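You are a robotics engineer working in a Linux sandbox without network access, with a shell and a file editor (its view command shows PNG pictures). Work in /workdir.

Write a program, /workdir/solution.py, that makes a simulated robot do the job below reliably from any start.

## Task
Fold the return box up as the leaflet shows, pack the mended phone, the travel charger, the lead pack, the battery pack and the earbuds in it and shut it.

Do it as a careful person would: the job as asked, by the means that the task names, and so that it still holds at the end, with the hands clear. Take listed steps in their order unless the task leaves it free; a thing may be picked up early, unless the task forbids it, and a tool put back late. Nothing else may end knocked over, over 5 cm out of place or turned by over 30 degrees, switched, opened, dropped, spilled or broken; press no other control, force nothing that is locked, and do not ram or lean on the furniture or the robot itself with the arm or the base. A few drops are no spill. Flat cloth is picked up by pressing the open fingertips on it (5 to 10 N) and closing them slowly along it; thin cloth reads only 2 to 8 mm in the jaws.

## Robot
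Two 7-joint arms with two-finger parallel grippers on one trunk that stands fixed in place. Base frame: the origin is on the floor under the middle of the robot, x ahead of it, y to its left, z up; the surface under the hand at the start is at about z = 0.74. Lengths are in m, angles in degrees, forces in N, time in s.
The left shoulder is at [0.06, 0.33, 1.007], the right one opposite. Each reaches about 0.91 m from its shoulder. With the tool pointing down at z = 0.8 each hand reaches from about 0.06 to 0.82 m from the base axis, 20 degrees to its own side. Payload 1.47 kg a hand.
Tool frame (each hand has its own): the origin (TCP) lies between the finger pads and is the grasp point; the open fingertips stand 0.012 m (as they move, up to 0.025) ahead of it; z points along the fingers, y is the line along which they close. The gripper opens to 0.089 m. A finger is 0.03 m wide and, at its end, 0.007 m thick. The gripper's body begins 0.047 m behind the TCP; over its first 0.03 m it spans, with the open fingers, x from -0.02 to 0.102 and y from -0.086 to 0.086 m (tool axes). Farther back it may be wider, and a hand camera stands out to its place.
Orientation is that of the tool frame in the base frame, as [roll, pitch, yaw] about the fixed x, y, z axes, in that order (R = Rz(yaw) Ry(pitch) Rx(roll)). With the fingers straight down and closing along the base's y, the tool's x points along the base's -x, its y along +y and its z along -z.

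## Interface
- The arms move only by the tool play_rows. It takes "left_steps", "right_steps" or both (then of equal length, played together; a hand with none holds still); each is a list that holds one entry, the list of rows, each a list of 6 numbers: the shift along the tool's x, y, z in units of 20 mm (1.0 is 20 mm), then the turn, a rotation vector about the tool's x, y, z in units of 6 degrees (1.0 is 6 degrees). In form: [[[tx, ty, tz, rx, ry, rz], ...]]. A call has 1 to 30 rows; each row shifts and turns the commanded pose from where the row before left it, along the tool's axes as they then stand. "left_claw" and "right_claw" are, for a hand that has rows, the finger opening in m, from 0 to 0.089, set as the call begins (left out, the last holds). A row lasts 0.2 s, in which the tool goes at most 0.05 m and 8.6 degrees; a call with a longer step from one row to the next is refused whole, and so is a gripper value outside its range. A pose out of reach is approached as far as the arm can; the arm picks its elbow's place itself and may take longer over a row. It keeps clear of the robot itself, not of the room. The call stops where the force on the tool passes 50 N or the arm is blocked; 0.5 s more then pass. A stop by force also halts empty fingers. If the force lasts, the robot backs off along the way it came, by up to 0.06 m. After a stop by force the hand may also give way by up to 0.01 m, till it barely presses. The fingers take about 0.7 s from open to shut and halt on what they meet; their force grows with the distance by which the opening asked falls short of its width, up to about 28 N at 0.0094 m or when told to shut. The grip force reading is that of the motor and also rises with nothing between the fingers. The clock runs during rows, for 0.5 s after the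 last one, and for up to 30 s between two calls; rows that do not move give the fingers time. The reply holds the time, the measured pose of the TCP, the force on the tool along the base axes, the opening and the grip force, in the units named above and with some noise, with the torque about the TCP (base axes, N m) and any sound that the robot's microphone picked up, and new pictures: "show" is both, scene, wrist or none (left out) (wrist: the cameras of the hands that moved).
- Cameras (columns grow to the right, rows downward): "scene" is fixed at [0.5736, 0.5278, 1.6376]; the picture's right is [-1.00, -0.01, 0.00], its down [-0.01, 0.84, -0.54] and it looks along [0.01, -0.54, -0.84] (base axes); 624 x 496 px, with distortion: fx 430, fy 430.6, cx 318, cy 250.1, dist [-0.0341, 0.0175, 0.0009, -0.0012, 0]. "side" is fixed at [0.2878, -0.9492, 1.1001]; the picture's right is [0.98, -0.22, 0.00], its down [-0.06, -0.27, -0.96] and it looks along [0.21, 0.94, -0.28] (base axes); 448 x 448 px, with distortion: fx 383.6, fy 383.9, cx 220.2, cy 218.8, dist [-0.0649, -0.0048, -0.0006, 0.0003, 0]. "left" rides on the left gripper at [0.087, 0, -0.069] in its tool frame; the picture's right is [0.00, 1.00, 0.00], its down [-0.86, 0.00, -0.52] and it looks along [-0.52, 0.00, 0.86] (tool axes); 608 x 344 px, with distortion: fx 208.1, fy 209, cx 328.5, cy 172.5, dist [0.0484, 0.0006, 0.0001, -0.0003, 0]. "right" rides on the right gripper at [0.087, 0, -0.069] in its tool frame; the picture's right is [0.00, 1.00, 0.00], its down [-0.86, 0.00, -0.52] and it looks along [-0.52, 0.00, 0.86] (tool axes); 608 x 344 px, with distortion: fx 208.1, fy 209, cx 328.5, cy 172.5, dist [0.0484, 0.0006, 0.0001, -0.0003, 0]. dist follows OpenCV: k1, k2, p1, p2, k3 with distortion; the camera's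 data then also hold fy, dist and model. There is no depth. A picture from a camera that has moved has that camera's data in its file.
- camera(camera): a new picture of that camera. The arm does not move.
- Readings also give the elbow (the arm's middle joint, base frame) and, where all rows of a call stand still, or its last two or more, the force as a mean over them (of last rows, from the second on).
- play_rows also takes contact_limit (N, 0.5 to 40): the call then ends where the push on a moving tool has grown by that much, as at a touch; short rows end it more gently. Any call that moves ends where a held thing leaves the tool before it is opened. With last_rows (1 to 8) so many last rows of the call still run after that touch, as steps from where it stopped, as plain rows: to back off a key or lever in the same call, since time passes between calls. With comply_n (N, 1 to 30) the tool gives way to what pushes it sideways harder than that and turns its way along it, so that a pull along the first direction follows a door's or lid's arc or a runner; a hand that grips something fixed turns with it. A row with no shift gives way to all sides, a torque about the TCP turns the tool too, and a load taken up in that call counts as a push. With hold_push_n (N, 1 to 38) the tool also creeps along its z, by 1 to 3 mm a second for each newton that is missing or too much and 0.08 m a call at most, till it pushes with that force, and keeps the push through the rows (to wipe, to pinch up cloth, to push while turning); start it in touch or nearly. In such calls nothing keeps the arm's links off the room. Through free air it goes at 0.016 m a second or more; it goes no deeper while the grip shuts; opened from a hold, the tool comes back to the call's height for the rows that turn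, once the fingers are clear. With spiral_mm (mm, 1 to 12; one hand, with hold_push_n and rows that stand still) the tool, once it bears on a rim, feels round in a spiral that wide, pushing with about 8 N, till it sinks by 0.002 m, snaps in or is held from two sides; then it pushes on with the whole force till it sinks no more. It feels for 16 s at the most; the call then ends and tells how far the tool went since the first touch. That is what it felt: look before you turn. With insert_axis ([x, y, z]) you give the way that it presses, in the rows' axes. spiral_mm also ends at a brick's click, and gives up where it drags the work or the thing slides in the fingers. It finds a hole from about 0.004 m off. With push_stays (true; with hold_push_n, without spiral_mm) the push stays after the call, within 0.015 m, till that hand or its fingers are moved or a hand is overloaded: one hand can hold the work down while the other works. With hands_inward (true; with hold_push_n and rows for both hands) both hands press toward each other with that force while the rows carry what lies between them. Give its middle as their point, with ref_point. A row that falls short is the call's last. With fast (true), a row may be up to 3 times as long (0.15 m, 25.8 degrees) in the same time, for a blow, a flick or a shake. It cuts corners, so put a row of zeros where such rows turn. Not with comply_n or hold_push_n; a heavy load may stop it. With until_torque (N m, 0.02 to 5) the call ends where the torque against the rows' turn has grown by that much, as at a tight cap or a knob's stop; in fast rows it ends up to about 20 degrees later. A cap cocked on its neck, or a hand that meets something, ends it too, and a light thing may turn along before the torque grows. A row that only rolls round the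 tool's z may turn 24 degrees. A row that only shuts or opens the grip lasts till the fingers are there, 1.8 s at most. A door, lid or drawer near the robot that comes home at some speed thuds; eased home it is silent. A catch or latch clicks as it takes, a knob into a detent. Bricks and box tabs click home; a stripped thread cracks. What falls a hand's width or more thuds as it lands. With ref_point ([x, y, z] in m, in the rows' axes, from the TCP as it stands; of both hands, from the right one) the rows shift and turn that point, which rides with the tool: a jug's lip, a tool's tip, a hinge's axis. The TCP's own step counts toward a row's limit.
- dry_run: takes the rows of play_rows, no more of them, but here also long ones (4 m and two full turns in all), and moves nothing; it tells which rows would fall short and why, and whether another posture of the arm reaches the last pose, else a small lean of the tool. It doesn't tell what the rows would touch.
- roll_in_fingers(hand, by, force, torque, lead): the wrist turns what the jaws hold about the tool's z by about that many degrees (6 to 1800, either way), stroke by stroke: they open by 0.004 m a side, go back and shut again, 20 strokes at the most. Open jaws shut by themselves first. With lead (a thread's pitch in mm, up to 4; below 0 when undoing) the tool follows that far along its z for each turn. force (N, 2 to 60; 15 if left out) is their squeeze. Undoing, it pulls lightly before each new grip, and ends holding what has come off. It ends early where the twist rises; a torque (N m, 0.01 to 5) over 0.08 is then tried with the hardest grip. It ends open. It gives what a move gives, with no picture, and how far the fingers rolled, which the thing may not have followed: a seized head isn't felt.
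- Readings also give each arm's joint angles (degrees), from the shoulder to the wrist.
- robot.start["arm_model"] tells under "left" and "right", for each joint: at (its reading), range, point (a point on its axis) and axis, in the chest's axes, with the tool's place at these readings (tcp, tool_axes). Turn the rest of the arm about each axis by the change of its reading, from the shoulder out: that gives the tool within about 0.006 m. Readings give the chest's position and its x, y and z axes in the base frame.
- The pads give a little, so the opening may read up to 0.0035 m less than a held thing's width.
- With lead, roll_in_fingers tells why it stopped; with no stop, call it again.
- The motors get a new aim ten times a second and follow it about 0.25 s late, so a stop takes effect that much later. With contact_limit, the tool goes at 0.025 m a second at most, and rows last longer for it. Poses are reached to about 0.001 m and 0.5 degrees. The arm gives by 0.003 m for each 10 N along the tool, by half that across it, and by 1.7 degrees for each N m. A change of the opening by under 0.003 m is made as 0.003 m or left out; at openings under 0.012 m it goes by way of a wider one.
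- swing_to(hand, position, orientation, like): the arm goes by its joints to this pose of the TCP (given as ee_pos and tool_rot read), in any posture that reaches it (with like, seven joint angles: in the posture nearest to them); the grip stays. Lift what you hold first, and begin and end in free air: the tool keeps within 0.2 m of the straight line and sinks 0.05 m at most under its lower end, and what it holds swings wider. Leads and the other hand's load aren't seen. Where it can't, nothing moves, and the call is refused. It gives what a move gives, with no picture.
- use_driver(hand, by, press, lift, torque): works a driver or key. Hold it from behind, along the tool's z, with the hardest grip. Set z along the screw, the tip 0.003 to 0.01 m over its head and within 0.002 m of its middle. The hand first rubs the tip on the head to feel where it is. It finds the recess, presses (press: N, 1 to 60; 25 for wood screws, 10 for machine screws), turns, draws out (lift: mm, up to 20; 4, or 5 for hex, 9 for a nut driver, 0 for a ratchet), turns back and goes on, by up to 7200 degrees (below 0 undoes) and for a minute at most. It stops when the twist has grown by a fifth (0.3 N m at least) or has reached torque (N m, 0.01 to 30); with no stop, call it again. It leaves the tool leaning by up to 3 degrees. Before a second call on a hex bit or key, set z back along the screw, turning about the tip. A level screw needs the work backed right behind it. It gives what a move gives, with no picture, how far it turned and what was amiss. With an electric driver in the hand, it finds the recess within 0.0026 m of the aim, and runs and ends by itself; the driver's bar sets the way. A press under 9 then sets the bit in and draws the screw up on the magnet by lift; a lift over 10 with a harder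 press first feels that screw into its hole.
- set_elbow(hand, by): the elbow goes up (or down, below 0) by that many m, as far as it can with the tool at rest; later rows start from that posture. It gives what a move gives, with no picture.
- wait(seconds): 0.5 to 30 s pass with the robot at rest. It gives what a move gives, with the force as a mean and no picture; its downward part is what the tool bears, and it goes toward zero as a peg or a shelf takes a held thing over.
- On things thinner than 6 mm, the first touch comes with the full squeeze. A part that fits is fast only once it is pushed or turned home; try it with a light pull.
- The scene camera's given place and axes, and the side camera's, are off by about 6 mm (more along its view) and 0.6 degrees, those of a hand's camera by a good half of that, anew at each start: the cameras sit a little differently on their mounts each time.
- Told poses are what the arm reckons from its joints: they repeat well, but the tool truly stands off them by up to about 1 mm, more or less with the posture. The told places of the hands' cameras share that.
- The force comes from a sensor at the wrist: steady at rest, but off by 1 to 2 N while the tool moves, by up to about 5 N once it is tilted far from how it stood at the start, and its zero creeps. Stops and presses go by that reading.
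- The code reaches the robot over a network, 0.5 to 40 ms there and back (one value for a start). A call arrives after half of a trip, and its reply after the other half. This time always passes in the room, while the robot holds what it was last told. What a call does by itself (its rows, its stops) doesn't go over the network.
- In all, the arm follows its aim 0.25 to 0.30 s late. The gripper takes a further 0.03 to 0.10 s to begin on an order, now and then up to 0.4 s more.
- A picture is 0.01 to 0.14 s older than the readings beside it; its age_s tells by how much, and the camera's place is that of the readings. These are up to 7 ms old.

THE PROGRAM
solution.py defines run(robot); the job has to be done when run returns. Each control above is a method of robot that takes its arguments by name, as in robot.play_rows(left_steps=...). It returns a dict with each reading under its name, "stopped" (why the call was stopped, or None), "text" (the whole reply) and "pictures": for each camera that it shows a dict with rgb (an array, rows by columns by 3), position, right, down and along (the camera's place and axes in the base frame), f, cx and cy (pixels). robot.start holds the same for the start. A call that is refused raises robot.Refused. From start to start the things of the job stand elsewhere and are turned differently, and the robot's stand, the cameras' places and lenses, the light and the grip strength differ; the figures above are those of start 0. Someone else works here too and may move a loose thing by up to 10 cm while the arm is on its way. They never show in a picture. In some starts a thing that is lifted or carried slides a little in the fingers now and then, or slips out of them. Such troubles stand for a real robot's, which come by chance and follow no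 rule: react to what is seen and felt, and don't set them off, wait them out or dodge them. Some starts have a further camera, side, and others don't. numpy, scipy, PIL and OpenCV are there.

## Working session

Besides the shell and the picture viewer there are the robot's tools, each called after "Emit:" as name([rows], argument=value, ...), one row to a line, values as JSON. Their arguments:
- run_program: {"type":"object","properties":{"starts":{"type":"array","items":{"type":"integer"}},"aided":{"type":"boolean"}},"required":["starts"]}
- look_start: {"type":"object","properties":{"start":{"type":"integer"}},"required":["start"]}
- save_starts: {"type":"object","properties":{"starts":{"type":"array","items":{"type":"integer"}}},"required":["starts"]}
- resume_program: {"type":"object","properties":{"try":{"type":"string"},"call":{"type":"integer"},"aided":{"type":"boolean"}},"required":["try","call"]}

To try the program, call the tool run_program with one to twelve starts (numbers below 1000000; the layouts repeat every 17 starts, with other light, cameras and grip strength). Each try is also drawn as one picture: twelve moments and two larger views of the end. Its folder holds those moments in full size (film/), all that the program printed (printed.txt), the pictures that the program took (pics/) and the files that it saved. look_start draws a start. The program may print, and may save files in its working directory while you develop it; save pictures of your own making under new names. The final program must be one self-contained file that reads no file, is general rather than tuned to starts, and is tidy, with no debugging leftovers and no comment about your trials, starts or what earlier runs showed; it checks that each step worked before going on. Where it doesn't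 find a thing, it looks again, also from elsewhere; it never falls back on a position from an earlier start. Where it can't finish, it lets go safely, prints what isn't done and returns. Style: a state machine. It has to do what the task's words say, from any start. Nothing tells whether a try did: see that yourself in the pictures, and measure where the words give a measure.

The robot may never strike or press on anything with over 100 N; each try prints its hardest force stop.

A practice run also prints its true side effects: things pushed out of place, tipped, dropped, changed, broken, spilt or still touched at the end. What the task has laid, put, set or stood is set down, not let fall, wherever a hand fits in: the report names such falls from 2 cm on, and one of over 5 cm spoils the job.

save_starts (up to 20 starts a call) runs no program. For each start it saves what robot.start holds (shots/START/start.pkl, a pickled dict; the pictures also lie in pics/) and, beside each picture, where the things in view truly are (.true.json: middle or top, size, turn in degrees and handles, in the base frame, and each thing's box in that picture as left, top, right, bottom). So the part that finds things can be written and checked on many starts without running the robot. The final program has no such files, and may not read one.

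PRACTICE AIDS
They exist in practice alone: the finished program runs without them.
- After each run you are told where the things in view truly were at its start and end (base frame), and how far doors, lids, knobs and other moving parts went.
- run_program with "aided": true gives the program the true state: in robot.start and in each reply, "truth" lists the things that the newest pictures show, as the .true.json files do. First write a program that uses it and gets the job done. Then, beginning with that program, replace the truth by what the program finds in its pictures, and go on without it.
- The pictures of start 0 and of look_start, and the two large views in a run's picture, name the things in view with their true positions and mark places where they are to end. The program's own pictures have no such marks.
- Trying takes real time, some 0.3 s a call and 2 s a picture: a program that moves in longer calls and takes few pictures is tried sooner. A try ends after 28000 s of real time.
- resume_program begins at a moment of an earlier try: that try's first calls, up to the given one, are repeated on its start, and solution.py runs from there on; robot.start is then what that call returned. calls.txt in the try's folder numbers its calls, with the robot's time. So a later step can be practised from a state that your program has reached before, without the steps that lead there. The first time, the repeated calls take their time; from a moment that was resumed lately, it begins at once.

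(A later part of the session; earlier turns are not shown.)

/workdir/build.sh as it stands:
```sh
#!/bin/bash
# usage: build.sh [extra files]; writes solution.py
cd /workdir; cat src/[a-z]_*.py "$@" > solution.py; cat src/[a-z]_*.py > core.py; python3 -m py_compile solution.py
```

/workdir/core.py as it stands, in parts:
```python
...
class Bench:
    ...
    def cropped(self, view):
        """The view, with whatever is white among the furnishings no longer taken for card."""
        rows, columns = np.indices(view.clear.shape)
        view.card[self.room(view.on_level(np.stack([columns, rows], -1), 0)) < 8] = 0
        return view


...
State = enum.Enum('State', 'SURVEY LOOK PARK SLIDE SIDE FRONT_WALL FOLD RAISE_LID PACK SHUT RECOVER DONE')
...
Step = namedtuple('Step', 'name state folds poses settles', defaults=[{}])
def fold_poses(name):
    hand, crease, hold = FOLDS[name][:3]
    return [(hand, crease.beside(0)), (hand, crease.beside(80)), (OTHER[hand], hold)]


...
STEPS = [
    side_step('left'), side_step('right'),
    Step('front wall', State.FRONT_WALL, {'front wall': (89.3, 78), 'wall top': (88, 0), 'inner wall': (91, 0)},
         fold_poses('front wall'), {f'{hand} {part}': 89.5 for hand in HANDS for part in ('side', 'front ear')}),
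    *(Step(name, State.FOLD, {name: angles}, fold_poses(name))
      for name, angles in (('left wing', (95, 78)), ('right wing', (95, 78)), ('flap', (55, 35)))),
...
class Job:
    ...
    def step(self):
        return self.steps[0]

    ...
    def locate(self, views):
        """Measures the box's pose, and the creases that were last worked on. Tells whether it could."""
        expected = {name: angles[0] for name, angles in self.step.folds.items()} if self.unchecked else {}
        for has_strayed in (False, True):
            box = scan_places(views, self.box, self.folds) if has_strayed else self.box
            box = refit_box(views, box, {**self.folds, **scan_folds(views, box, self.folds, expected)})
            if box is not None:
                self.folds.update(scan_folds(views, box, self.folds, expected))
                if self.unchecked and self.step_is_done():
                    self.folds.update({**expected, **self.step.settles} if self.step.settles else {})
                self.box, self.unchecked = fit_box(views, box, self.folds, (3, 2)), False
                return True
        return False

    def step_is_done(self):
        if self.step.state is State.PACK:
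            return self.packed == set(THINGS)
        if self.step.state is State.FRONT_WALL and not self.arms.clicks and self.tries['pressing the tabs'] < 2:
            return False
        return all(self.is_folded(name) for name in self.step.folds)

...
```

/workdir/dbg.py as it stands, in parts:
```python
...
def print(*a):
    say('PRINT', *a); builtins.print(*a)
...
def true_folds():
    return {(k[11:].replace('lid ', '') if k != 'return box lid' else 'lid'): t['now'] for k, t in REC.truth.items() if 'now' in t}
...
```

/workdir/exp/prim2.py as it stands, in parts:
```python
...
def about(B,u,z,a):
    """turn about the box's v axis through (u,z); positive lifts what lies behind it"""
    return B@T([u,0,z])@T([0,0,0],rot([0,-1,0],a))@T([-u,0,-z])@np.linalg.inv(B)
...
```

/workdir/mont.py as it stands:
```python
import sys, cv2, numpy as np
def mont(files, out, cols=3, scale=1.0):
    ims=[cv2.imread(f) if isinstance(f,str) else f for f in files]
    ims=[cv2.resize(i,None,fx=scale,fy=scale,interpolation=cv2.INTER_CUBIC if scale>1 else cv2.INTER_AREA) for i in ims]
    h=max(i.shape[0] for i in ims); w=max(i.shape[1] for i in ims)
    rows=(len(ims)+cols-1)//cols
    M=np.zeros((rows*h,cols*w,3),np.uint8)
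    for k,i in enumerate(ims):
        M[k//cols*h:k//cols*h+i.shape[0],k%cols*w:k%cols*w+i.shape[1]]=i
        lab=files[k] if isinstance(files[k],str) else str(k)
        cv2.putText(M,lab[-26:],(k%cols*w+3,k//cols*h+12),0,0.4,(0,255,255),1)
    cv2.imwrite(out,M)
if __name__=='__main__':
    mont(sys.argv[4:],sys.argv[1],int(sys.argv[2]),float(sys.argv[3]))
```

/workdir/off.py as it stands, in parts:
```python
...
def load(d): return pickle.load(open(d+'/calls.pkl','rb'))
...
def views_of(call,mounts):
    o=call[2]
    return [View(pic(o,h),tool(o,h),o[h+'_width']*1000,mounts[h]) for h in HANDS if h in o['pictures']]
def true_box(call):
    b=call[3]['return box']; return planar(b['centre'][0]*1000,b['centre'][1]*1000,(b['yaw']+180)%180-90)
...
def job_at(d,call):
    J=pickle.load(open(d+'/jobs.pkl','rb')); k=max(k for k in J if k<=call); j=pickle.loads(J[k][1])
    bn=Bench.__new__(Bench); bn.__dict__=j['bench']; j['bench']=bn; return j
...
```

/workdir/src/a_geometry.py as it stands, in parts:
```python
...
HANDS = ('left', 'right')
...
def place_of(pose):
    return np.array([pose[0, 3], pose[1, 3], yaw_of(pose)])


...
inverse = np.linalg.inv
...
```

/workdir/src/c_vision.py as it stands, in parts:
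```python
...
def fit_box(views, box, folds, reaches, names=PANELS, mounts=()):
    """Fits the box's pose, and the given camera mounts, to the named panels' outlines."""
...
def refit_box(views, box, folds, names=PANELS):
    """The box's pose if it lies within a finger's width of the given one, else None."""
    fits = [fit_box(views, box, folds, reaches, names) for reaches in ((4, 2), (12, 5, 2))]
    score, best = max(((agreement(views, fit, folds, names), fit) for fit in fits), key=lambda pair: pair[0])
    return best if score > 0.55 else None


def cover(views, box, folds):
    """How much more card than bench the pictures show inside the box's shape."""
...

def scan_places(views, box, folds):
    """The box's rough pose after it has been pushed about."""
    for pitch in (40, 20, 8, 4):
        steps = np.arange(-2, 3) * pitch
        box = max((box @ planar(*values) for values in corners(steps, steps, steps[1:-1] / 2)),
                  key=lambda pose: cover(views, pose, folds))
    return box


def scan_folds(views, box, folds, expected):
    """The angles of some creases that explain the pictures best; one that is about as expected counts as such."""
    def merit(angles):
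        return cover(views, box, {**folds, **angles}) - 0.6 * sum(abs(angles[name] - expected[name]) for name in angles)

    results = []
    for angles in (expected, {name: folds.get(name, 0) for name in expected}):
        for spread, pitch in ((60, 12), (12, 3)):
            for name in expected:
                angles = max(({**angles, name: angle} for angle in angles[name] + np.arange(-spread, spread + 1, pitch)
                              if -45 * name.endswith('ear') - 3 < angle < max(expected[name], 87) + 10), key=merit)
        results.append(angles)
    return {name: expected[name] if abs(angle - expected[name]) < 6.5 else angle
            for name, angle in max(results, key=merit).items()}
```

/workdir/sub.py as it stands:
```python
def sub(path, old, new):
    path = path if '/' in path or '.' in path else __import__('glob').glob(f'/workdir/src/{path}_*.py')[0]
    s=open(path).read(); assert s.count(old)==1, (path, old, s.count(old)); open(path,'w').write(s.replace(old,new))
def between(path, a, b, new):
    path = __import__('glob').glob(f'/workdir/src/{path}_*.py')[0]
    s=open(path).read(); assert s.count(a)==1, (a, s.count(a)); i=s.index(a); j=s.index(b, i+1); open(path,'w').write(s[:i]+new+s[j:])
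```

View /workdir/v/a.png

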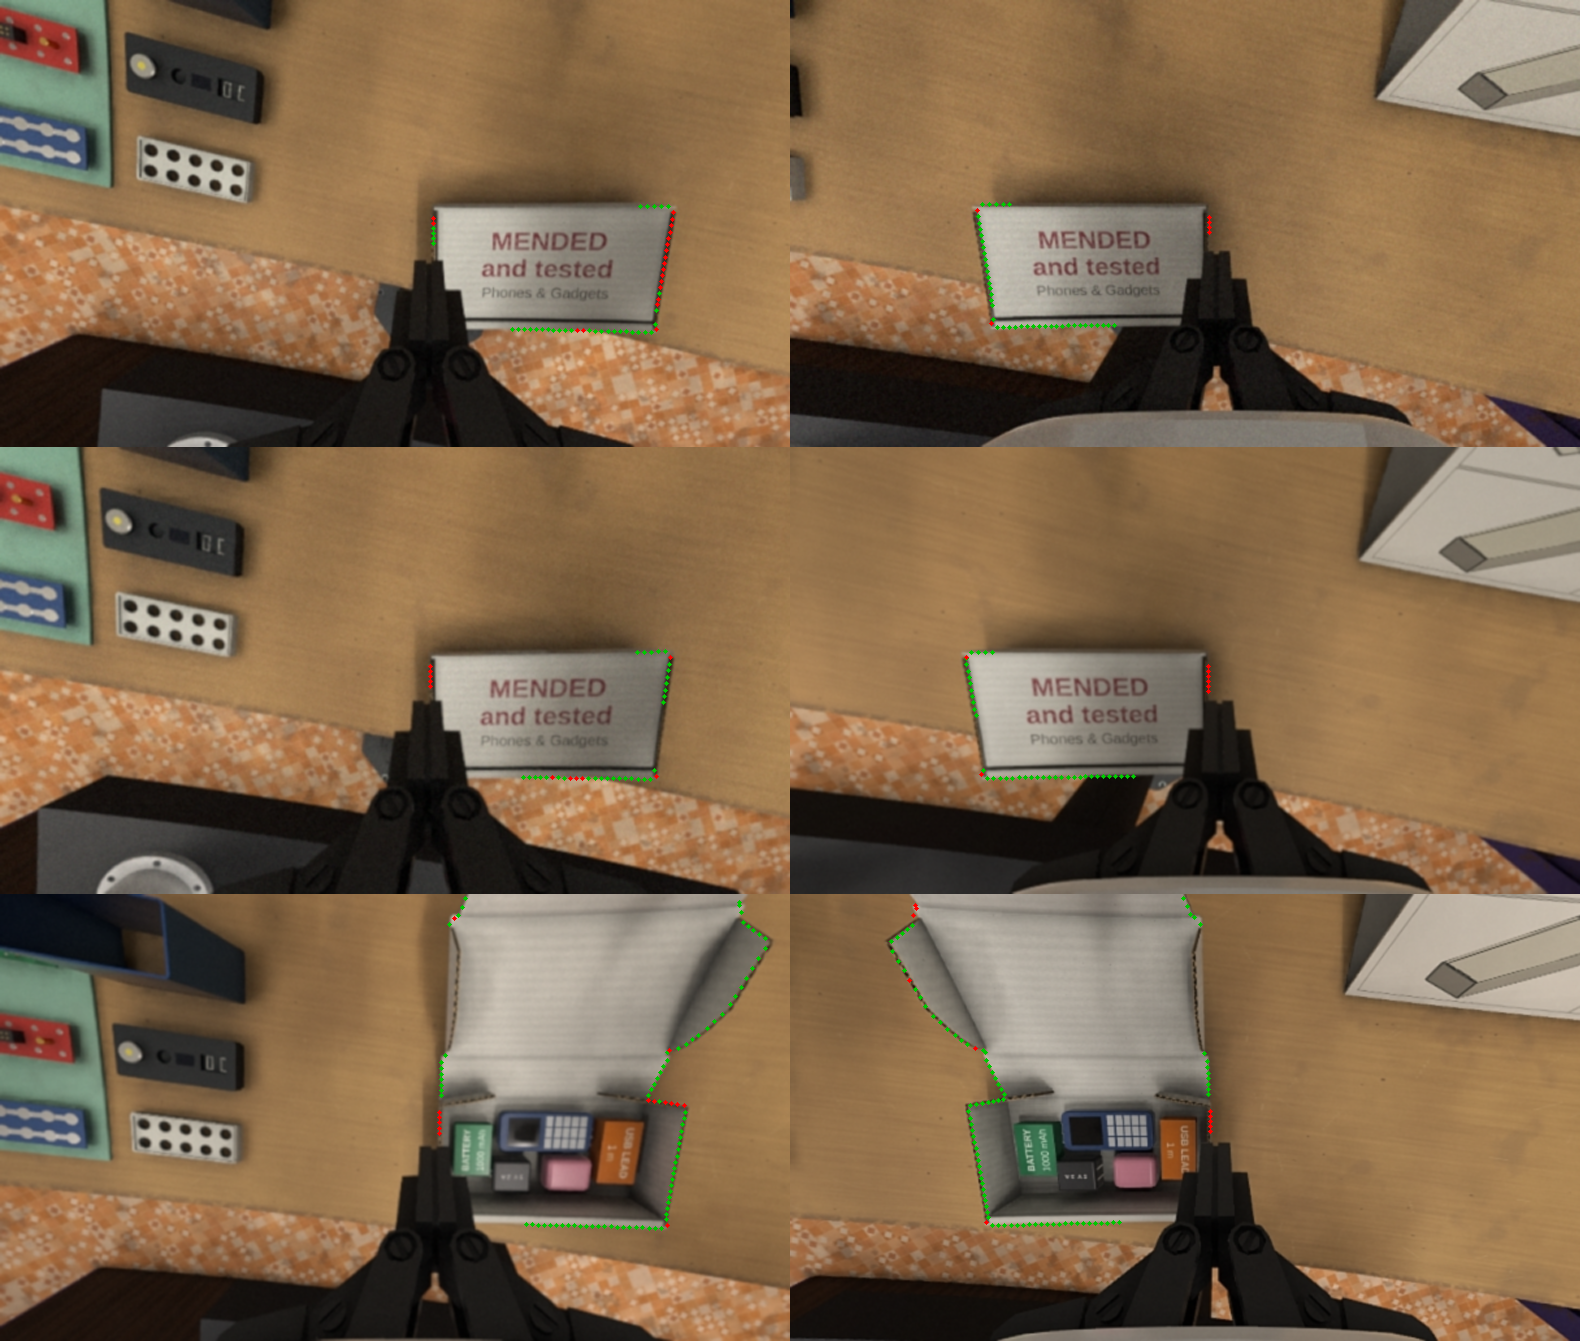

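```bash
cd /workdir && cat sub.py && python3 - <<'EOF'
from sub import *
sub('c', '''def scan_places(views, box, folds):
    """The box's rough pose after it has been pushed about."""
    for pitch in (40, 20, 8, 4):''', '''def scan_places(views, box, folds, pitches):
    """The box's rough pose after it has been pushed about."""
    for pitch in pitches:''')
sub('c', '''            for name, angle in max(results, key=merit).items()}
''', '''            for name, angle in max(results, key=merit).items()}


def measure_box(views, box, folds, expected):
    """The box's pose and its creases' angles after work on the expected ones, or None."""
    for pitches in (((), (8, 4, 2)), ((40, 20, 8, 4),)):
        results = []
        for start in [box] * (() in pitches) + [scan_places(views, box, shape, pitch)
                                                for pitch in pitches if pitch for shape in (folds, {**folds, **expected})]:
            fit = refit_box(views, start, {**folds, **scan_folds(views, start, folds, expected)})
            if fit is not None:
                results.append((fit, {**folds, **scan_folds(views, fit, folds, expected)}))
        if results:
            return max(results, key=lambda result: cover(views, *result))
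    return None
''')
EOF
./build.sh dbg.py; cat > t17.py <<'EOF'
from off import *
import sys
from multiprocessing import Pool
ST={s.name:s for s in STEPS}
def one(a):
    d,p,k=a
    C=load(d); j=job_at(d,p)
    if C[k][0]!='camera':
        k=max(i for i in range(k+1) if C[i][0]=='camera')
    V=[j['bench'].cropped(v) for v in views_of(C[k-1],j['mounts'])+views_of(C[k],j['mounts'])]; tb=true_box(C[k]); tf=true_folds(C[k])
    exp={n:a[0] for n,a in ST[j['steps'][0]].folds.items()} if j['unchecked'] else {}
    t=time.process_time(); r=measure_box(V,j['box'],j['folds'],exp); t=time.process_time()-t
    if r is None: return f'{d[-3:]} {k} {j["steps"][0]} NONE'
    b=fit_box(V,r[0],r[1],(3,2))
    return f'{d[-3:]} {k} {j["steps"][0]} {t:.1f}s moved {place_of(inverse(tb)@j["box"])} err {place_of(inverse(tb)@b)} '+str({n:(round(r[1][n]),round(tf[n])) for n in exp if abs(r[1][n]-tf[n])>6})
jobs=[]
for d in sys.argv[1:]:
    J=sorted(pickle.load(open(d+'/jobs.pkl','rb')))
    jobs+=[(d,p,k) for p,k in zip(J,J[1:])]
with Pool(4) as P:
    for l in P.imap(one,jobs): print(l)
EOF
nproc; python3 t17.py runs/052_start10[2-5]
```

```text
def sub(path, old, new):
    path = path if '/' in path or '.' in path else __import__('glob').glob(f'/workdir/src/{path}_*.py')[0]
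    s=open(path).read(); assert s.count(old)==1, (path, old, s.count(old)); open(path,'w').write(s.replace(old,new))
def between(path, a, b, new):
    path = __import__('glob').glob(f'/workdir/src/{path}_*.py')[0]
    s=open(path).read(); assert s.count(a)==1, (a, s.count(a)); i=s.index(a); j=s.index(b, i+1); open(path,'w').write(s[:i]+new+s[j:])
2
102 50 left side 1.4s moved [2.4 0.9 0.3] err [0.9 0.7 0.3] {}
102 60 right side 1.9s moved [ 92.5 -89.   15.3] err [0.9 0.5 0.3] {}
102 88 right side 1.5s moved [ 0.7 -0.4  0.3] err [-0.1 -0.1  0.4] {'right front ear': (92, 85)}
102 98 front wall 1.0s moved [ 12.6 -22.4   7.4] err [ 0.7  0.2 -0.4] {}
102 146 front wall 1.5s moved [-2.6 -1.3  0.6] err [ 1.   0.  -0.1] {}
102 166 left wing 1.2s moved [ 0.8 -1.  -0.1] err [ 0.3  0.  -0.2] {}
102 187 right wing 1.3s moved [ 0.4  1.3 -0.3] err [ 0.8 -0.7  0.5] {}
102 204 flap 1.3s moved [ 0.8 -0.9  0.6] err [0.8 0.4 0.4] {}
102 217 raising the lid 1.3s moved [1.1 2.5 0.4] err [0.8 0.6 0.3] {}
102 235 packing 1.1s moved [0.8 0.6 0.3] err [0.9 1.3 0.3] {}
102 254 packing 1.1s moved [-0.3  0.5  0.3] err [ 0.7 -0.   0. ] {}
102 265 packing 1.1s moved [ 0.7 -0.   0. ] err [ 0.4  0.3 -0.1] {}
102 276 packing 1.0s moved [ 0.4  0.3 -0. ] err [ 0.8  0.9 -0.3] {}
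102 294 packing 1.0s moved [ 0.8  0.9 -0.3] err [ 0.5  0.8 -0.3] {}
102 312 packing 1.0s moved [ 0.5  0.8 -0.3] err [ 0.6  0.9 -0.3] {}
102 330 packing 1.0s moved [ 0.6  1.  -0.3] err [ 0.7  1.  -0.3] {}
102 350 shutting the lid 1.6s moved [-0.3  1.1 -0.3] err [ 0.9  1.1 -0.5] {'flap': (53, 47)}
102 370 shutting the lid 1.6s moved [-1.3  0.4  0.5] err [ 0.7 -0.   0.2] {'flap': (56, 46)}
102 390 shutting the lid 1.6s moved [-1.4 -0.8  0.2] err [ 0.4 -0.9  0. ] {}
102 410 shutting the lid 1.6s moved [-1.6 -0.6  0. ] err [ 0.4 -0.6 -0.2] {}
103 50 left side 1.4s moved [ 0.6  0.4 -0.3] err [-0.1  0.  -0.2] {'left front ear': (92, 85)}
103 68 right side 0.9s moved [-0.1  0.2 -0.2] err [-0.2 -0.  -0.2] {}
103 96 right side 1.5s moved [ 0.8 -0.1 -0.2] err [ 0.1 -0.1 -0.3] {}
103 144 front wall 1.5s moved [-5.9 -1.3  0.8] err [ 0.6 -0.1 -0.1] {}
103 162 left wing 1.0s moved [-0.5 -1.6  0.3] err [-0.4 -0.8  0.1] {}
103 182 left wing 1.2s moved [-1.4 -2.8  1.1] err [-0.7 -1.2  0.6] {}
103 192 right wing 2.0s moved [ 70.  -62.  -11.4] err [-0.8 -1.6  0.3] {}
103 212 right wing 1.3s moved [-0.6 -0.6  0.3] err [-0.3 -1.8  0.6] {}
103 245 flap 1.3s moved [ 0.7 -0.7  0.3] err [-1.7  0.1 -0.3] {}
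103 258 raising the lid 1.3s moved [-2.4  1.3 -0.3] err [-1.   0.3 -0.8] {}
103 277 packing 1.0s moved [-1.   0.3 -0.8] err [-0.9  0.3 -0.8] {}
103 296 packing 1.1s moved [-0.9  0.3 -0.8] err [-1.2  0.4 -0.7] {}
103 314 packing 1.0s moved [-0.9 -1.7 -0.2] err [-1.  -1.6 -0.2] {}
103 332 packing 1.0s moved [-1.  -1.6 -0.2] err [-1.  -1.6 -0.2] {}
103 350 packing 1.0s moved [-1.  -1.6 -0.2] err [-0.6 -2.3 -0.2] {}
103 370 shutting the lid 1.6s moved [ 1.6 -1.7 -0.2] err [-1.5  3.4  0.5] {}
103 391 shutting the lid 1.6s moved [ 1.7 -7.2 -0.8] err [-1.8 -4.3 -1.1] {}
103 412 shutting the lid 1.5s moved [ 3.1 -6.8  0.2] err [-1.9 -4.   0.1] {}
104 49 left side 1.3s moved [-0.2  0.3 -0.1] err [-0.3  0.8 -0.2] {}
104 67 right side 0.9s moved [-0.3  0.8 -0.2] err [-0.3  0.9 -0.2] {}
104 95 right side 1.4s moved [-0.9  2.2 -0.2] err [-0.7  2.  -0.2] {}
104 105 front wall 0.9s moved [20.  -5.3 13.8] err [-1.1  0.6  0.4] {}
104 153 front wall 1.4s moved [-5.4 -0.8  0.4] err [-1.   0.6 -0.3] {}
104 175 left wing 1.1s moved [-1.2 -0.5  0.7] err [-1.1  1.3  0.2] {}
104 197 right wing 1.1s moved [-0.9  2.4  0.1] err [-1.   1.4  0.4] {}
104 207 flap 1.9s moved [ 64.3 -62.7 -12.6] err [-0.7  0.7  0.6] {}
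104 253 flap 1.1s moved [-1.1 -0.3  0.6] err [-0.1 -0.1  0.3] {}
104 286 flap 1.2s moved [-0.8  0.2  0.3] err [-1.1  0.8  0.1] {}
104 296 raising the lid 1.0s moved [4.8 3.4 7.4] err [-0.8  0.4  0.5] {}
104 309 raising the lid 1.3s moved [-0.3  2.2  0.5] err [ 0.  -1.4  0.8] {}
104 320 packing 1.0s moved [ 0.1 -1.5  0.8] err [ 0.  -1.4  0.9] {}
104 331 packing 1.0s moved [ 0.  -1.4  0.9] err [ 0.  -1.4  0.8] {}
104 342 packing 1.1s moved [ 0.  -1.4  0.8] err [-0.1 -1.5  0.9] {}
104 353 packing 1.1s moved [-0.1 -1.5  0.9] err [-0.1 -1.2  0.9] {}
104 364 packing 1.1s moved [-0.1 -1.2  0.9] err [-0.1 -1.3  0.9] {}
104 390 packing 1.0s moved [-0.  -1.4  0.9] err [ 0.3 -1.1  0.7] {}
104 408 packing 1.1s moved [ 0.  -1.2  0.7] err [ 0.3 -1.2  1.1] {}
104 426 packing 1.1s moved [ 0.3 -1.2  1.1] err [ 0.3 -1.   1. ] {}
104 444 packing 1.0s moved [ 0.3 -1.   1. ] err [ 0.6 -1.3  1.1] {}
104 457 packing 1.0s moved [ 0.6 -1.3  1.1] err [ 0.7 -1.4  1.1] {}
104 476 packing 1.1s moved [ 0.4 -2.4  1.1] err [ 0.6 -2.5  1.1] {}
104 496 shutting the lid 1.5s moved [ 0.5 -2.6  0.1] err [-0.7  6.9  0.6] {}
105 39 left side 0.8s moved [ 0.4 -1.3 -0.3] err [ 0.5 -1.3 -0.3] {}
105 67 left side 1.3s moved [ 1.4 -0.2 -0.3] err [ 0.6 -0.8 -0.3] {'left front ear': (92, 86)}
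105 94 right side 1.4s moved [ 1.6 -0.7 -0.3] err [ 1.  -1.2 -0.2] {}
105 142 front wall 1.4s moved [-5.8 -4.5  0.8] err [ 0.1 -2.   0.1] {}
105 163 left wing 1.2s moved [ 0.1 -3.   0.1] err [ 0.  -2.4 -0.2] {}
105 184 right wing 1.2s moved [-0.1 -1.3 -0.1] err [ 0.7 -2.3  0.1] {}
105 194 flap 1.0s moved [ 39.6 -45.1 -19.9] err [ 0.1 -2.8  0.4] {}
105 214 flap 1.3s moved [ 0.1 -2.8  0.4] err [ 0.5 -2.2  0.2] {}
105 227 raising the lid 1.2s moved [ 2.7 -1.4  0.2] err [ 2.8 -2.5  0.1] {}
105 245 packing 1.0s moved [ 0.4 -2.6  0.1] err [ 2.2 -2.8  0.6] {}
105 263 packing 1.0s moved [ 2.2 -2.8  0.6] err [ 2.7 -2.7  0.4] {}
105 287 packing 1.0s moved [ 2.7 -2.7  0.4] err [ 2.8 -2.4  0.3] {}
105 311 packing 1.0s moved [ 2.8 -2.4  0.3] err [ 2.8 -2.4  0.3] {}
105 335 packing 1.0s moved [ 2.8 -2.4  0.3] err [ 2.8 -2.5  0.1] {}
105 353 packing 1.0s moved [ 2.8 -2.5  0.1] err [ 2.8 -2.6  0.2] {}
105 372 packing 1.1s moved [ 2.8 -2.7  0.2] err [ 2.9 -2.7  0.3] {}
105 383 packing 1.0s moved [ 2.9 -2.7  0.3] err [ 2.9 -2.3  0.2] {}
105 394 packing 1.0s moved [ 2.9 -2.3  0.2] err [ 2.9 -2.5  0.1] {}
105 405 packing 1.1s moved [ 2.9 -2.5  0.1] err [ 2.9 -2.9  0.5] {}
105 416 packing 1.0s moved [ 2.9 -2.9  0.5] err [ 2.9 -2.5  0.3] {}
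105 427 packing 1.0s moved [ 2.9 -2.5  0.3] err [ 2.9 -2.6  0.3] {}
105 438 packing 1.0s moved [ 2.9 -2.6  0.3] err [ 2.9 -2.8  0.5] {}
105 449 packing 1.0s moved [ 2.9 -2.8  0.5] err [ 3.1 -2.4  0.2] {}
105 460 packing 1.0s moved [ 3.1 -2.4  0.2] err [ 2.8 -2.5  0.3] {}
105 471 packing 1.0s moved [ 2.8 -2.5  0.3] err [ 3.2 -2.5  0.3] {}
```

```bash
cd /workdir && python3 - <<'EOF'
from sub import *
between('c', 'def measure_box', '    return None', '''def measure_box(views, box, folds, expected):
    """The box's pose and its creases' angles after work on the expected ones, or None."""
    shapes = folds, {**folds, **expected}
    for pitches in ((8, 4, 2), (40, 20, 8, 4)):
        results = []
        for start in (box, *(scan_places(views, box, shape, pitches) for shape in shapes)):
            fit = refit_box(views, start, {**folds, **scan_folds(views, start, folds, expected)})
            if fit is not None:
                results.append((fit, {**folds, **scan_folds(views, fit, folds, expected)}))
        if results:
            return max(results, key=lambda result: cover(views, *result))
''')
between('h', '        for has_strayed in', '    def step_is_done', '''        result = measure_box(views, self.box, self.folds, expected)
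        if result is None:
            return False
        box, self.folds = result
        if self.unchecked and self.step_is_done():
            self.folds.update(self.step.settles)
        self.box, self.unchecked = fit_box(views, box, self.folds, (3, 2)), False
        return True

''')
sub('f', '''    Step('front wall', State.FRONT_WALL, {'front wall': (89.3, 78), 'wall top': (88, 0), 'inner wall': (91, 0)},
         fold_poses('front wall'), {f'{hand} {part}': 89.5 for hand in HANDS for part in ('side', 'front ear')}),''',
'''    Step('front wall', State.FRONT_WALL, {'front wall': (89.3, 78), 'wall top': (88, 0), 'inner wall': (91, 0)},
         fold_poses('front wall'), {'front wall': 89.3, 'wall top': 88, 'inner wall': 91,
                                    **{f'{hand} {part}': 89.5 for hand in HANDS for part in ('side', 'front ear')}}),''')
EOF
./build.sh dbg.py; python3 t17.py runs/052_start103 | tail -8
```

```text
103 277 packing 1.2s moved [-1.   0.3 -0.8] err [-0.9  0.3 -0.8] {}
103 296 packing 1.2s moved [-0.9  0.3 -0.8] err [-1.2  0.4 -0.7] {}
103 314 packing 1.2s moved [-0.9 -1.7 -0.2] err [-1.  -1.6 -0.2] {}
103 332 packing 1.2s moved [-1.  -1.6 -0.2] err [-1.  -1.6 -0.2] {}
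103 350 packing 1.2s moved [-1.  -1.6 -0.2] err [-0.6 -2.3 -0.2] {}
103 370 shutting the lid 1.8s moved [ 1.6 -1.7 -0.2] err [-1.5  3.4  0.5] {}
103 391 shutting the lid 1.9s moved [ 1.7 -7.2 -0.8] err [-1.8 -4.3 -1.1] {}
103 412 shutting the lid 1.7s moved [ 3.1 -6.8  0.2] err [-1.9 -4.   0.1] {}
```

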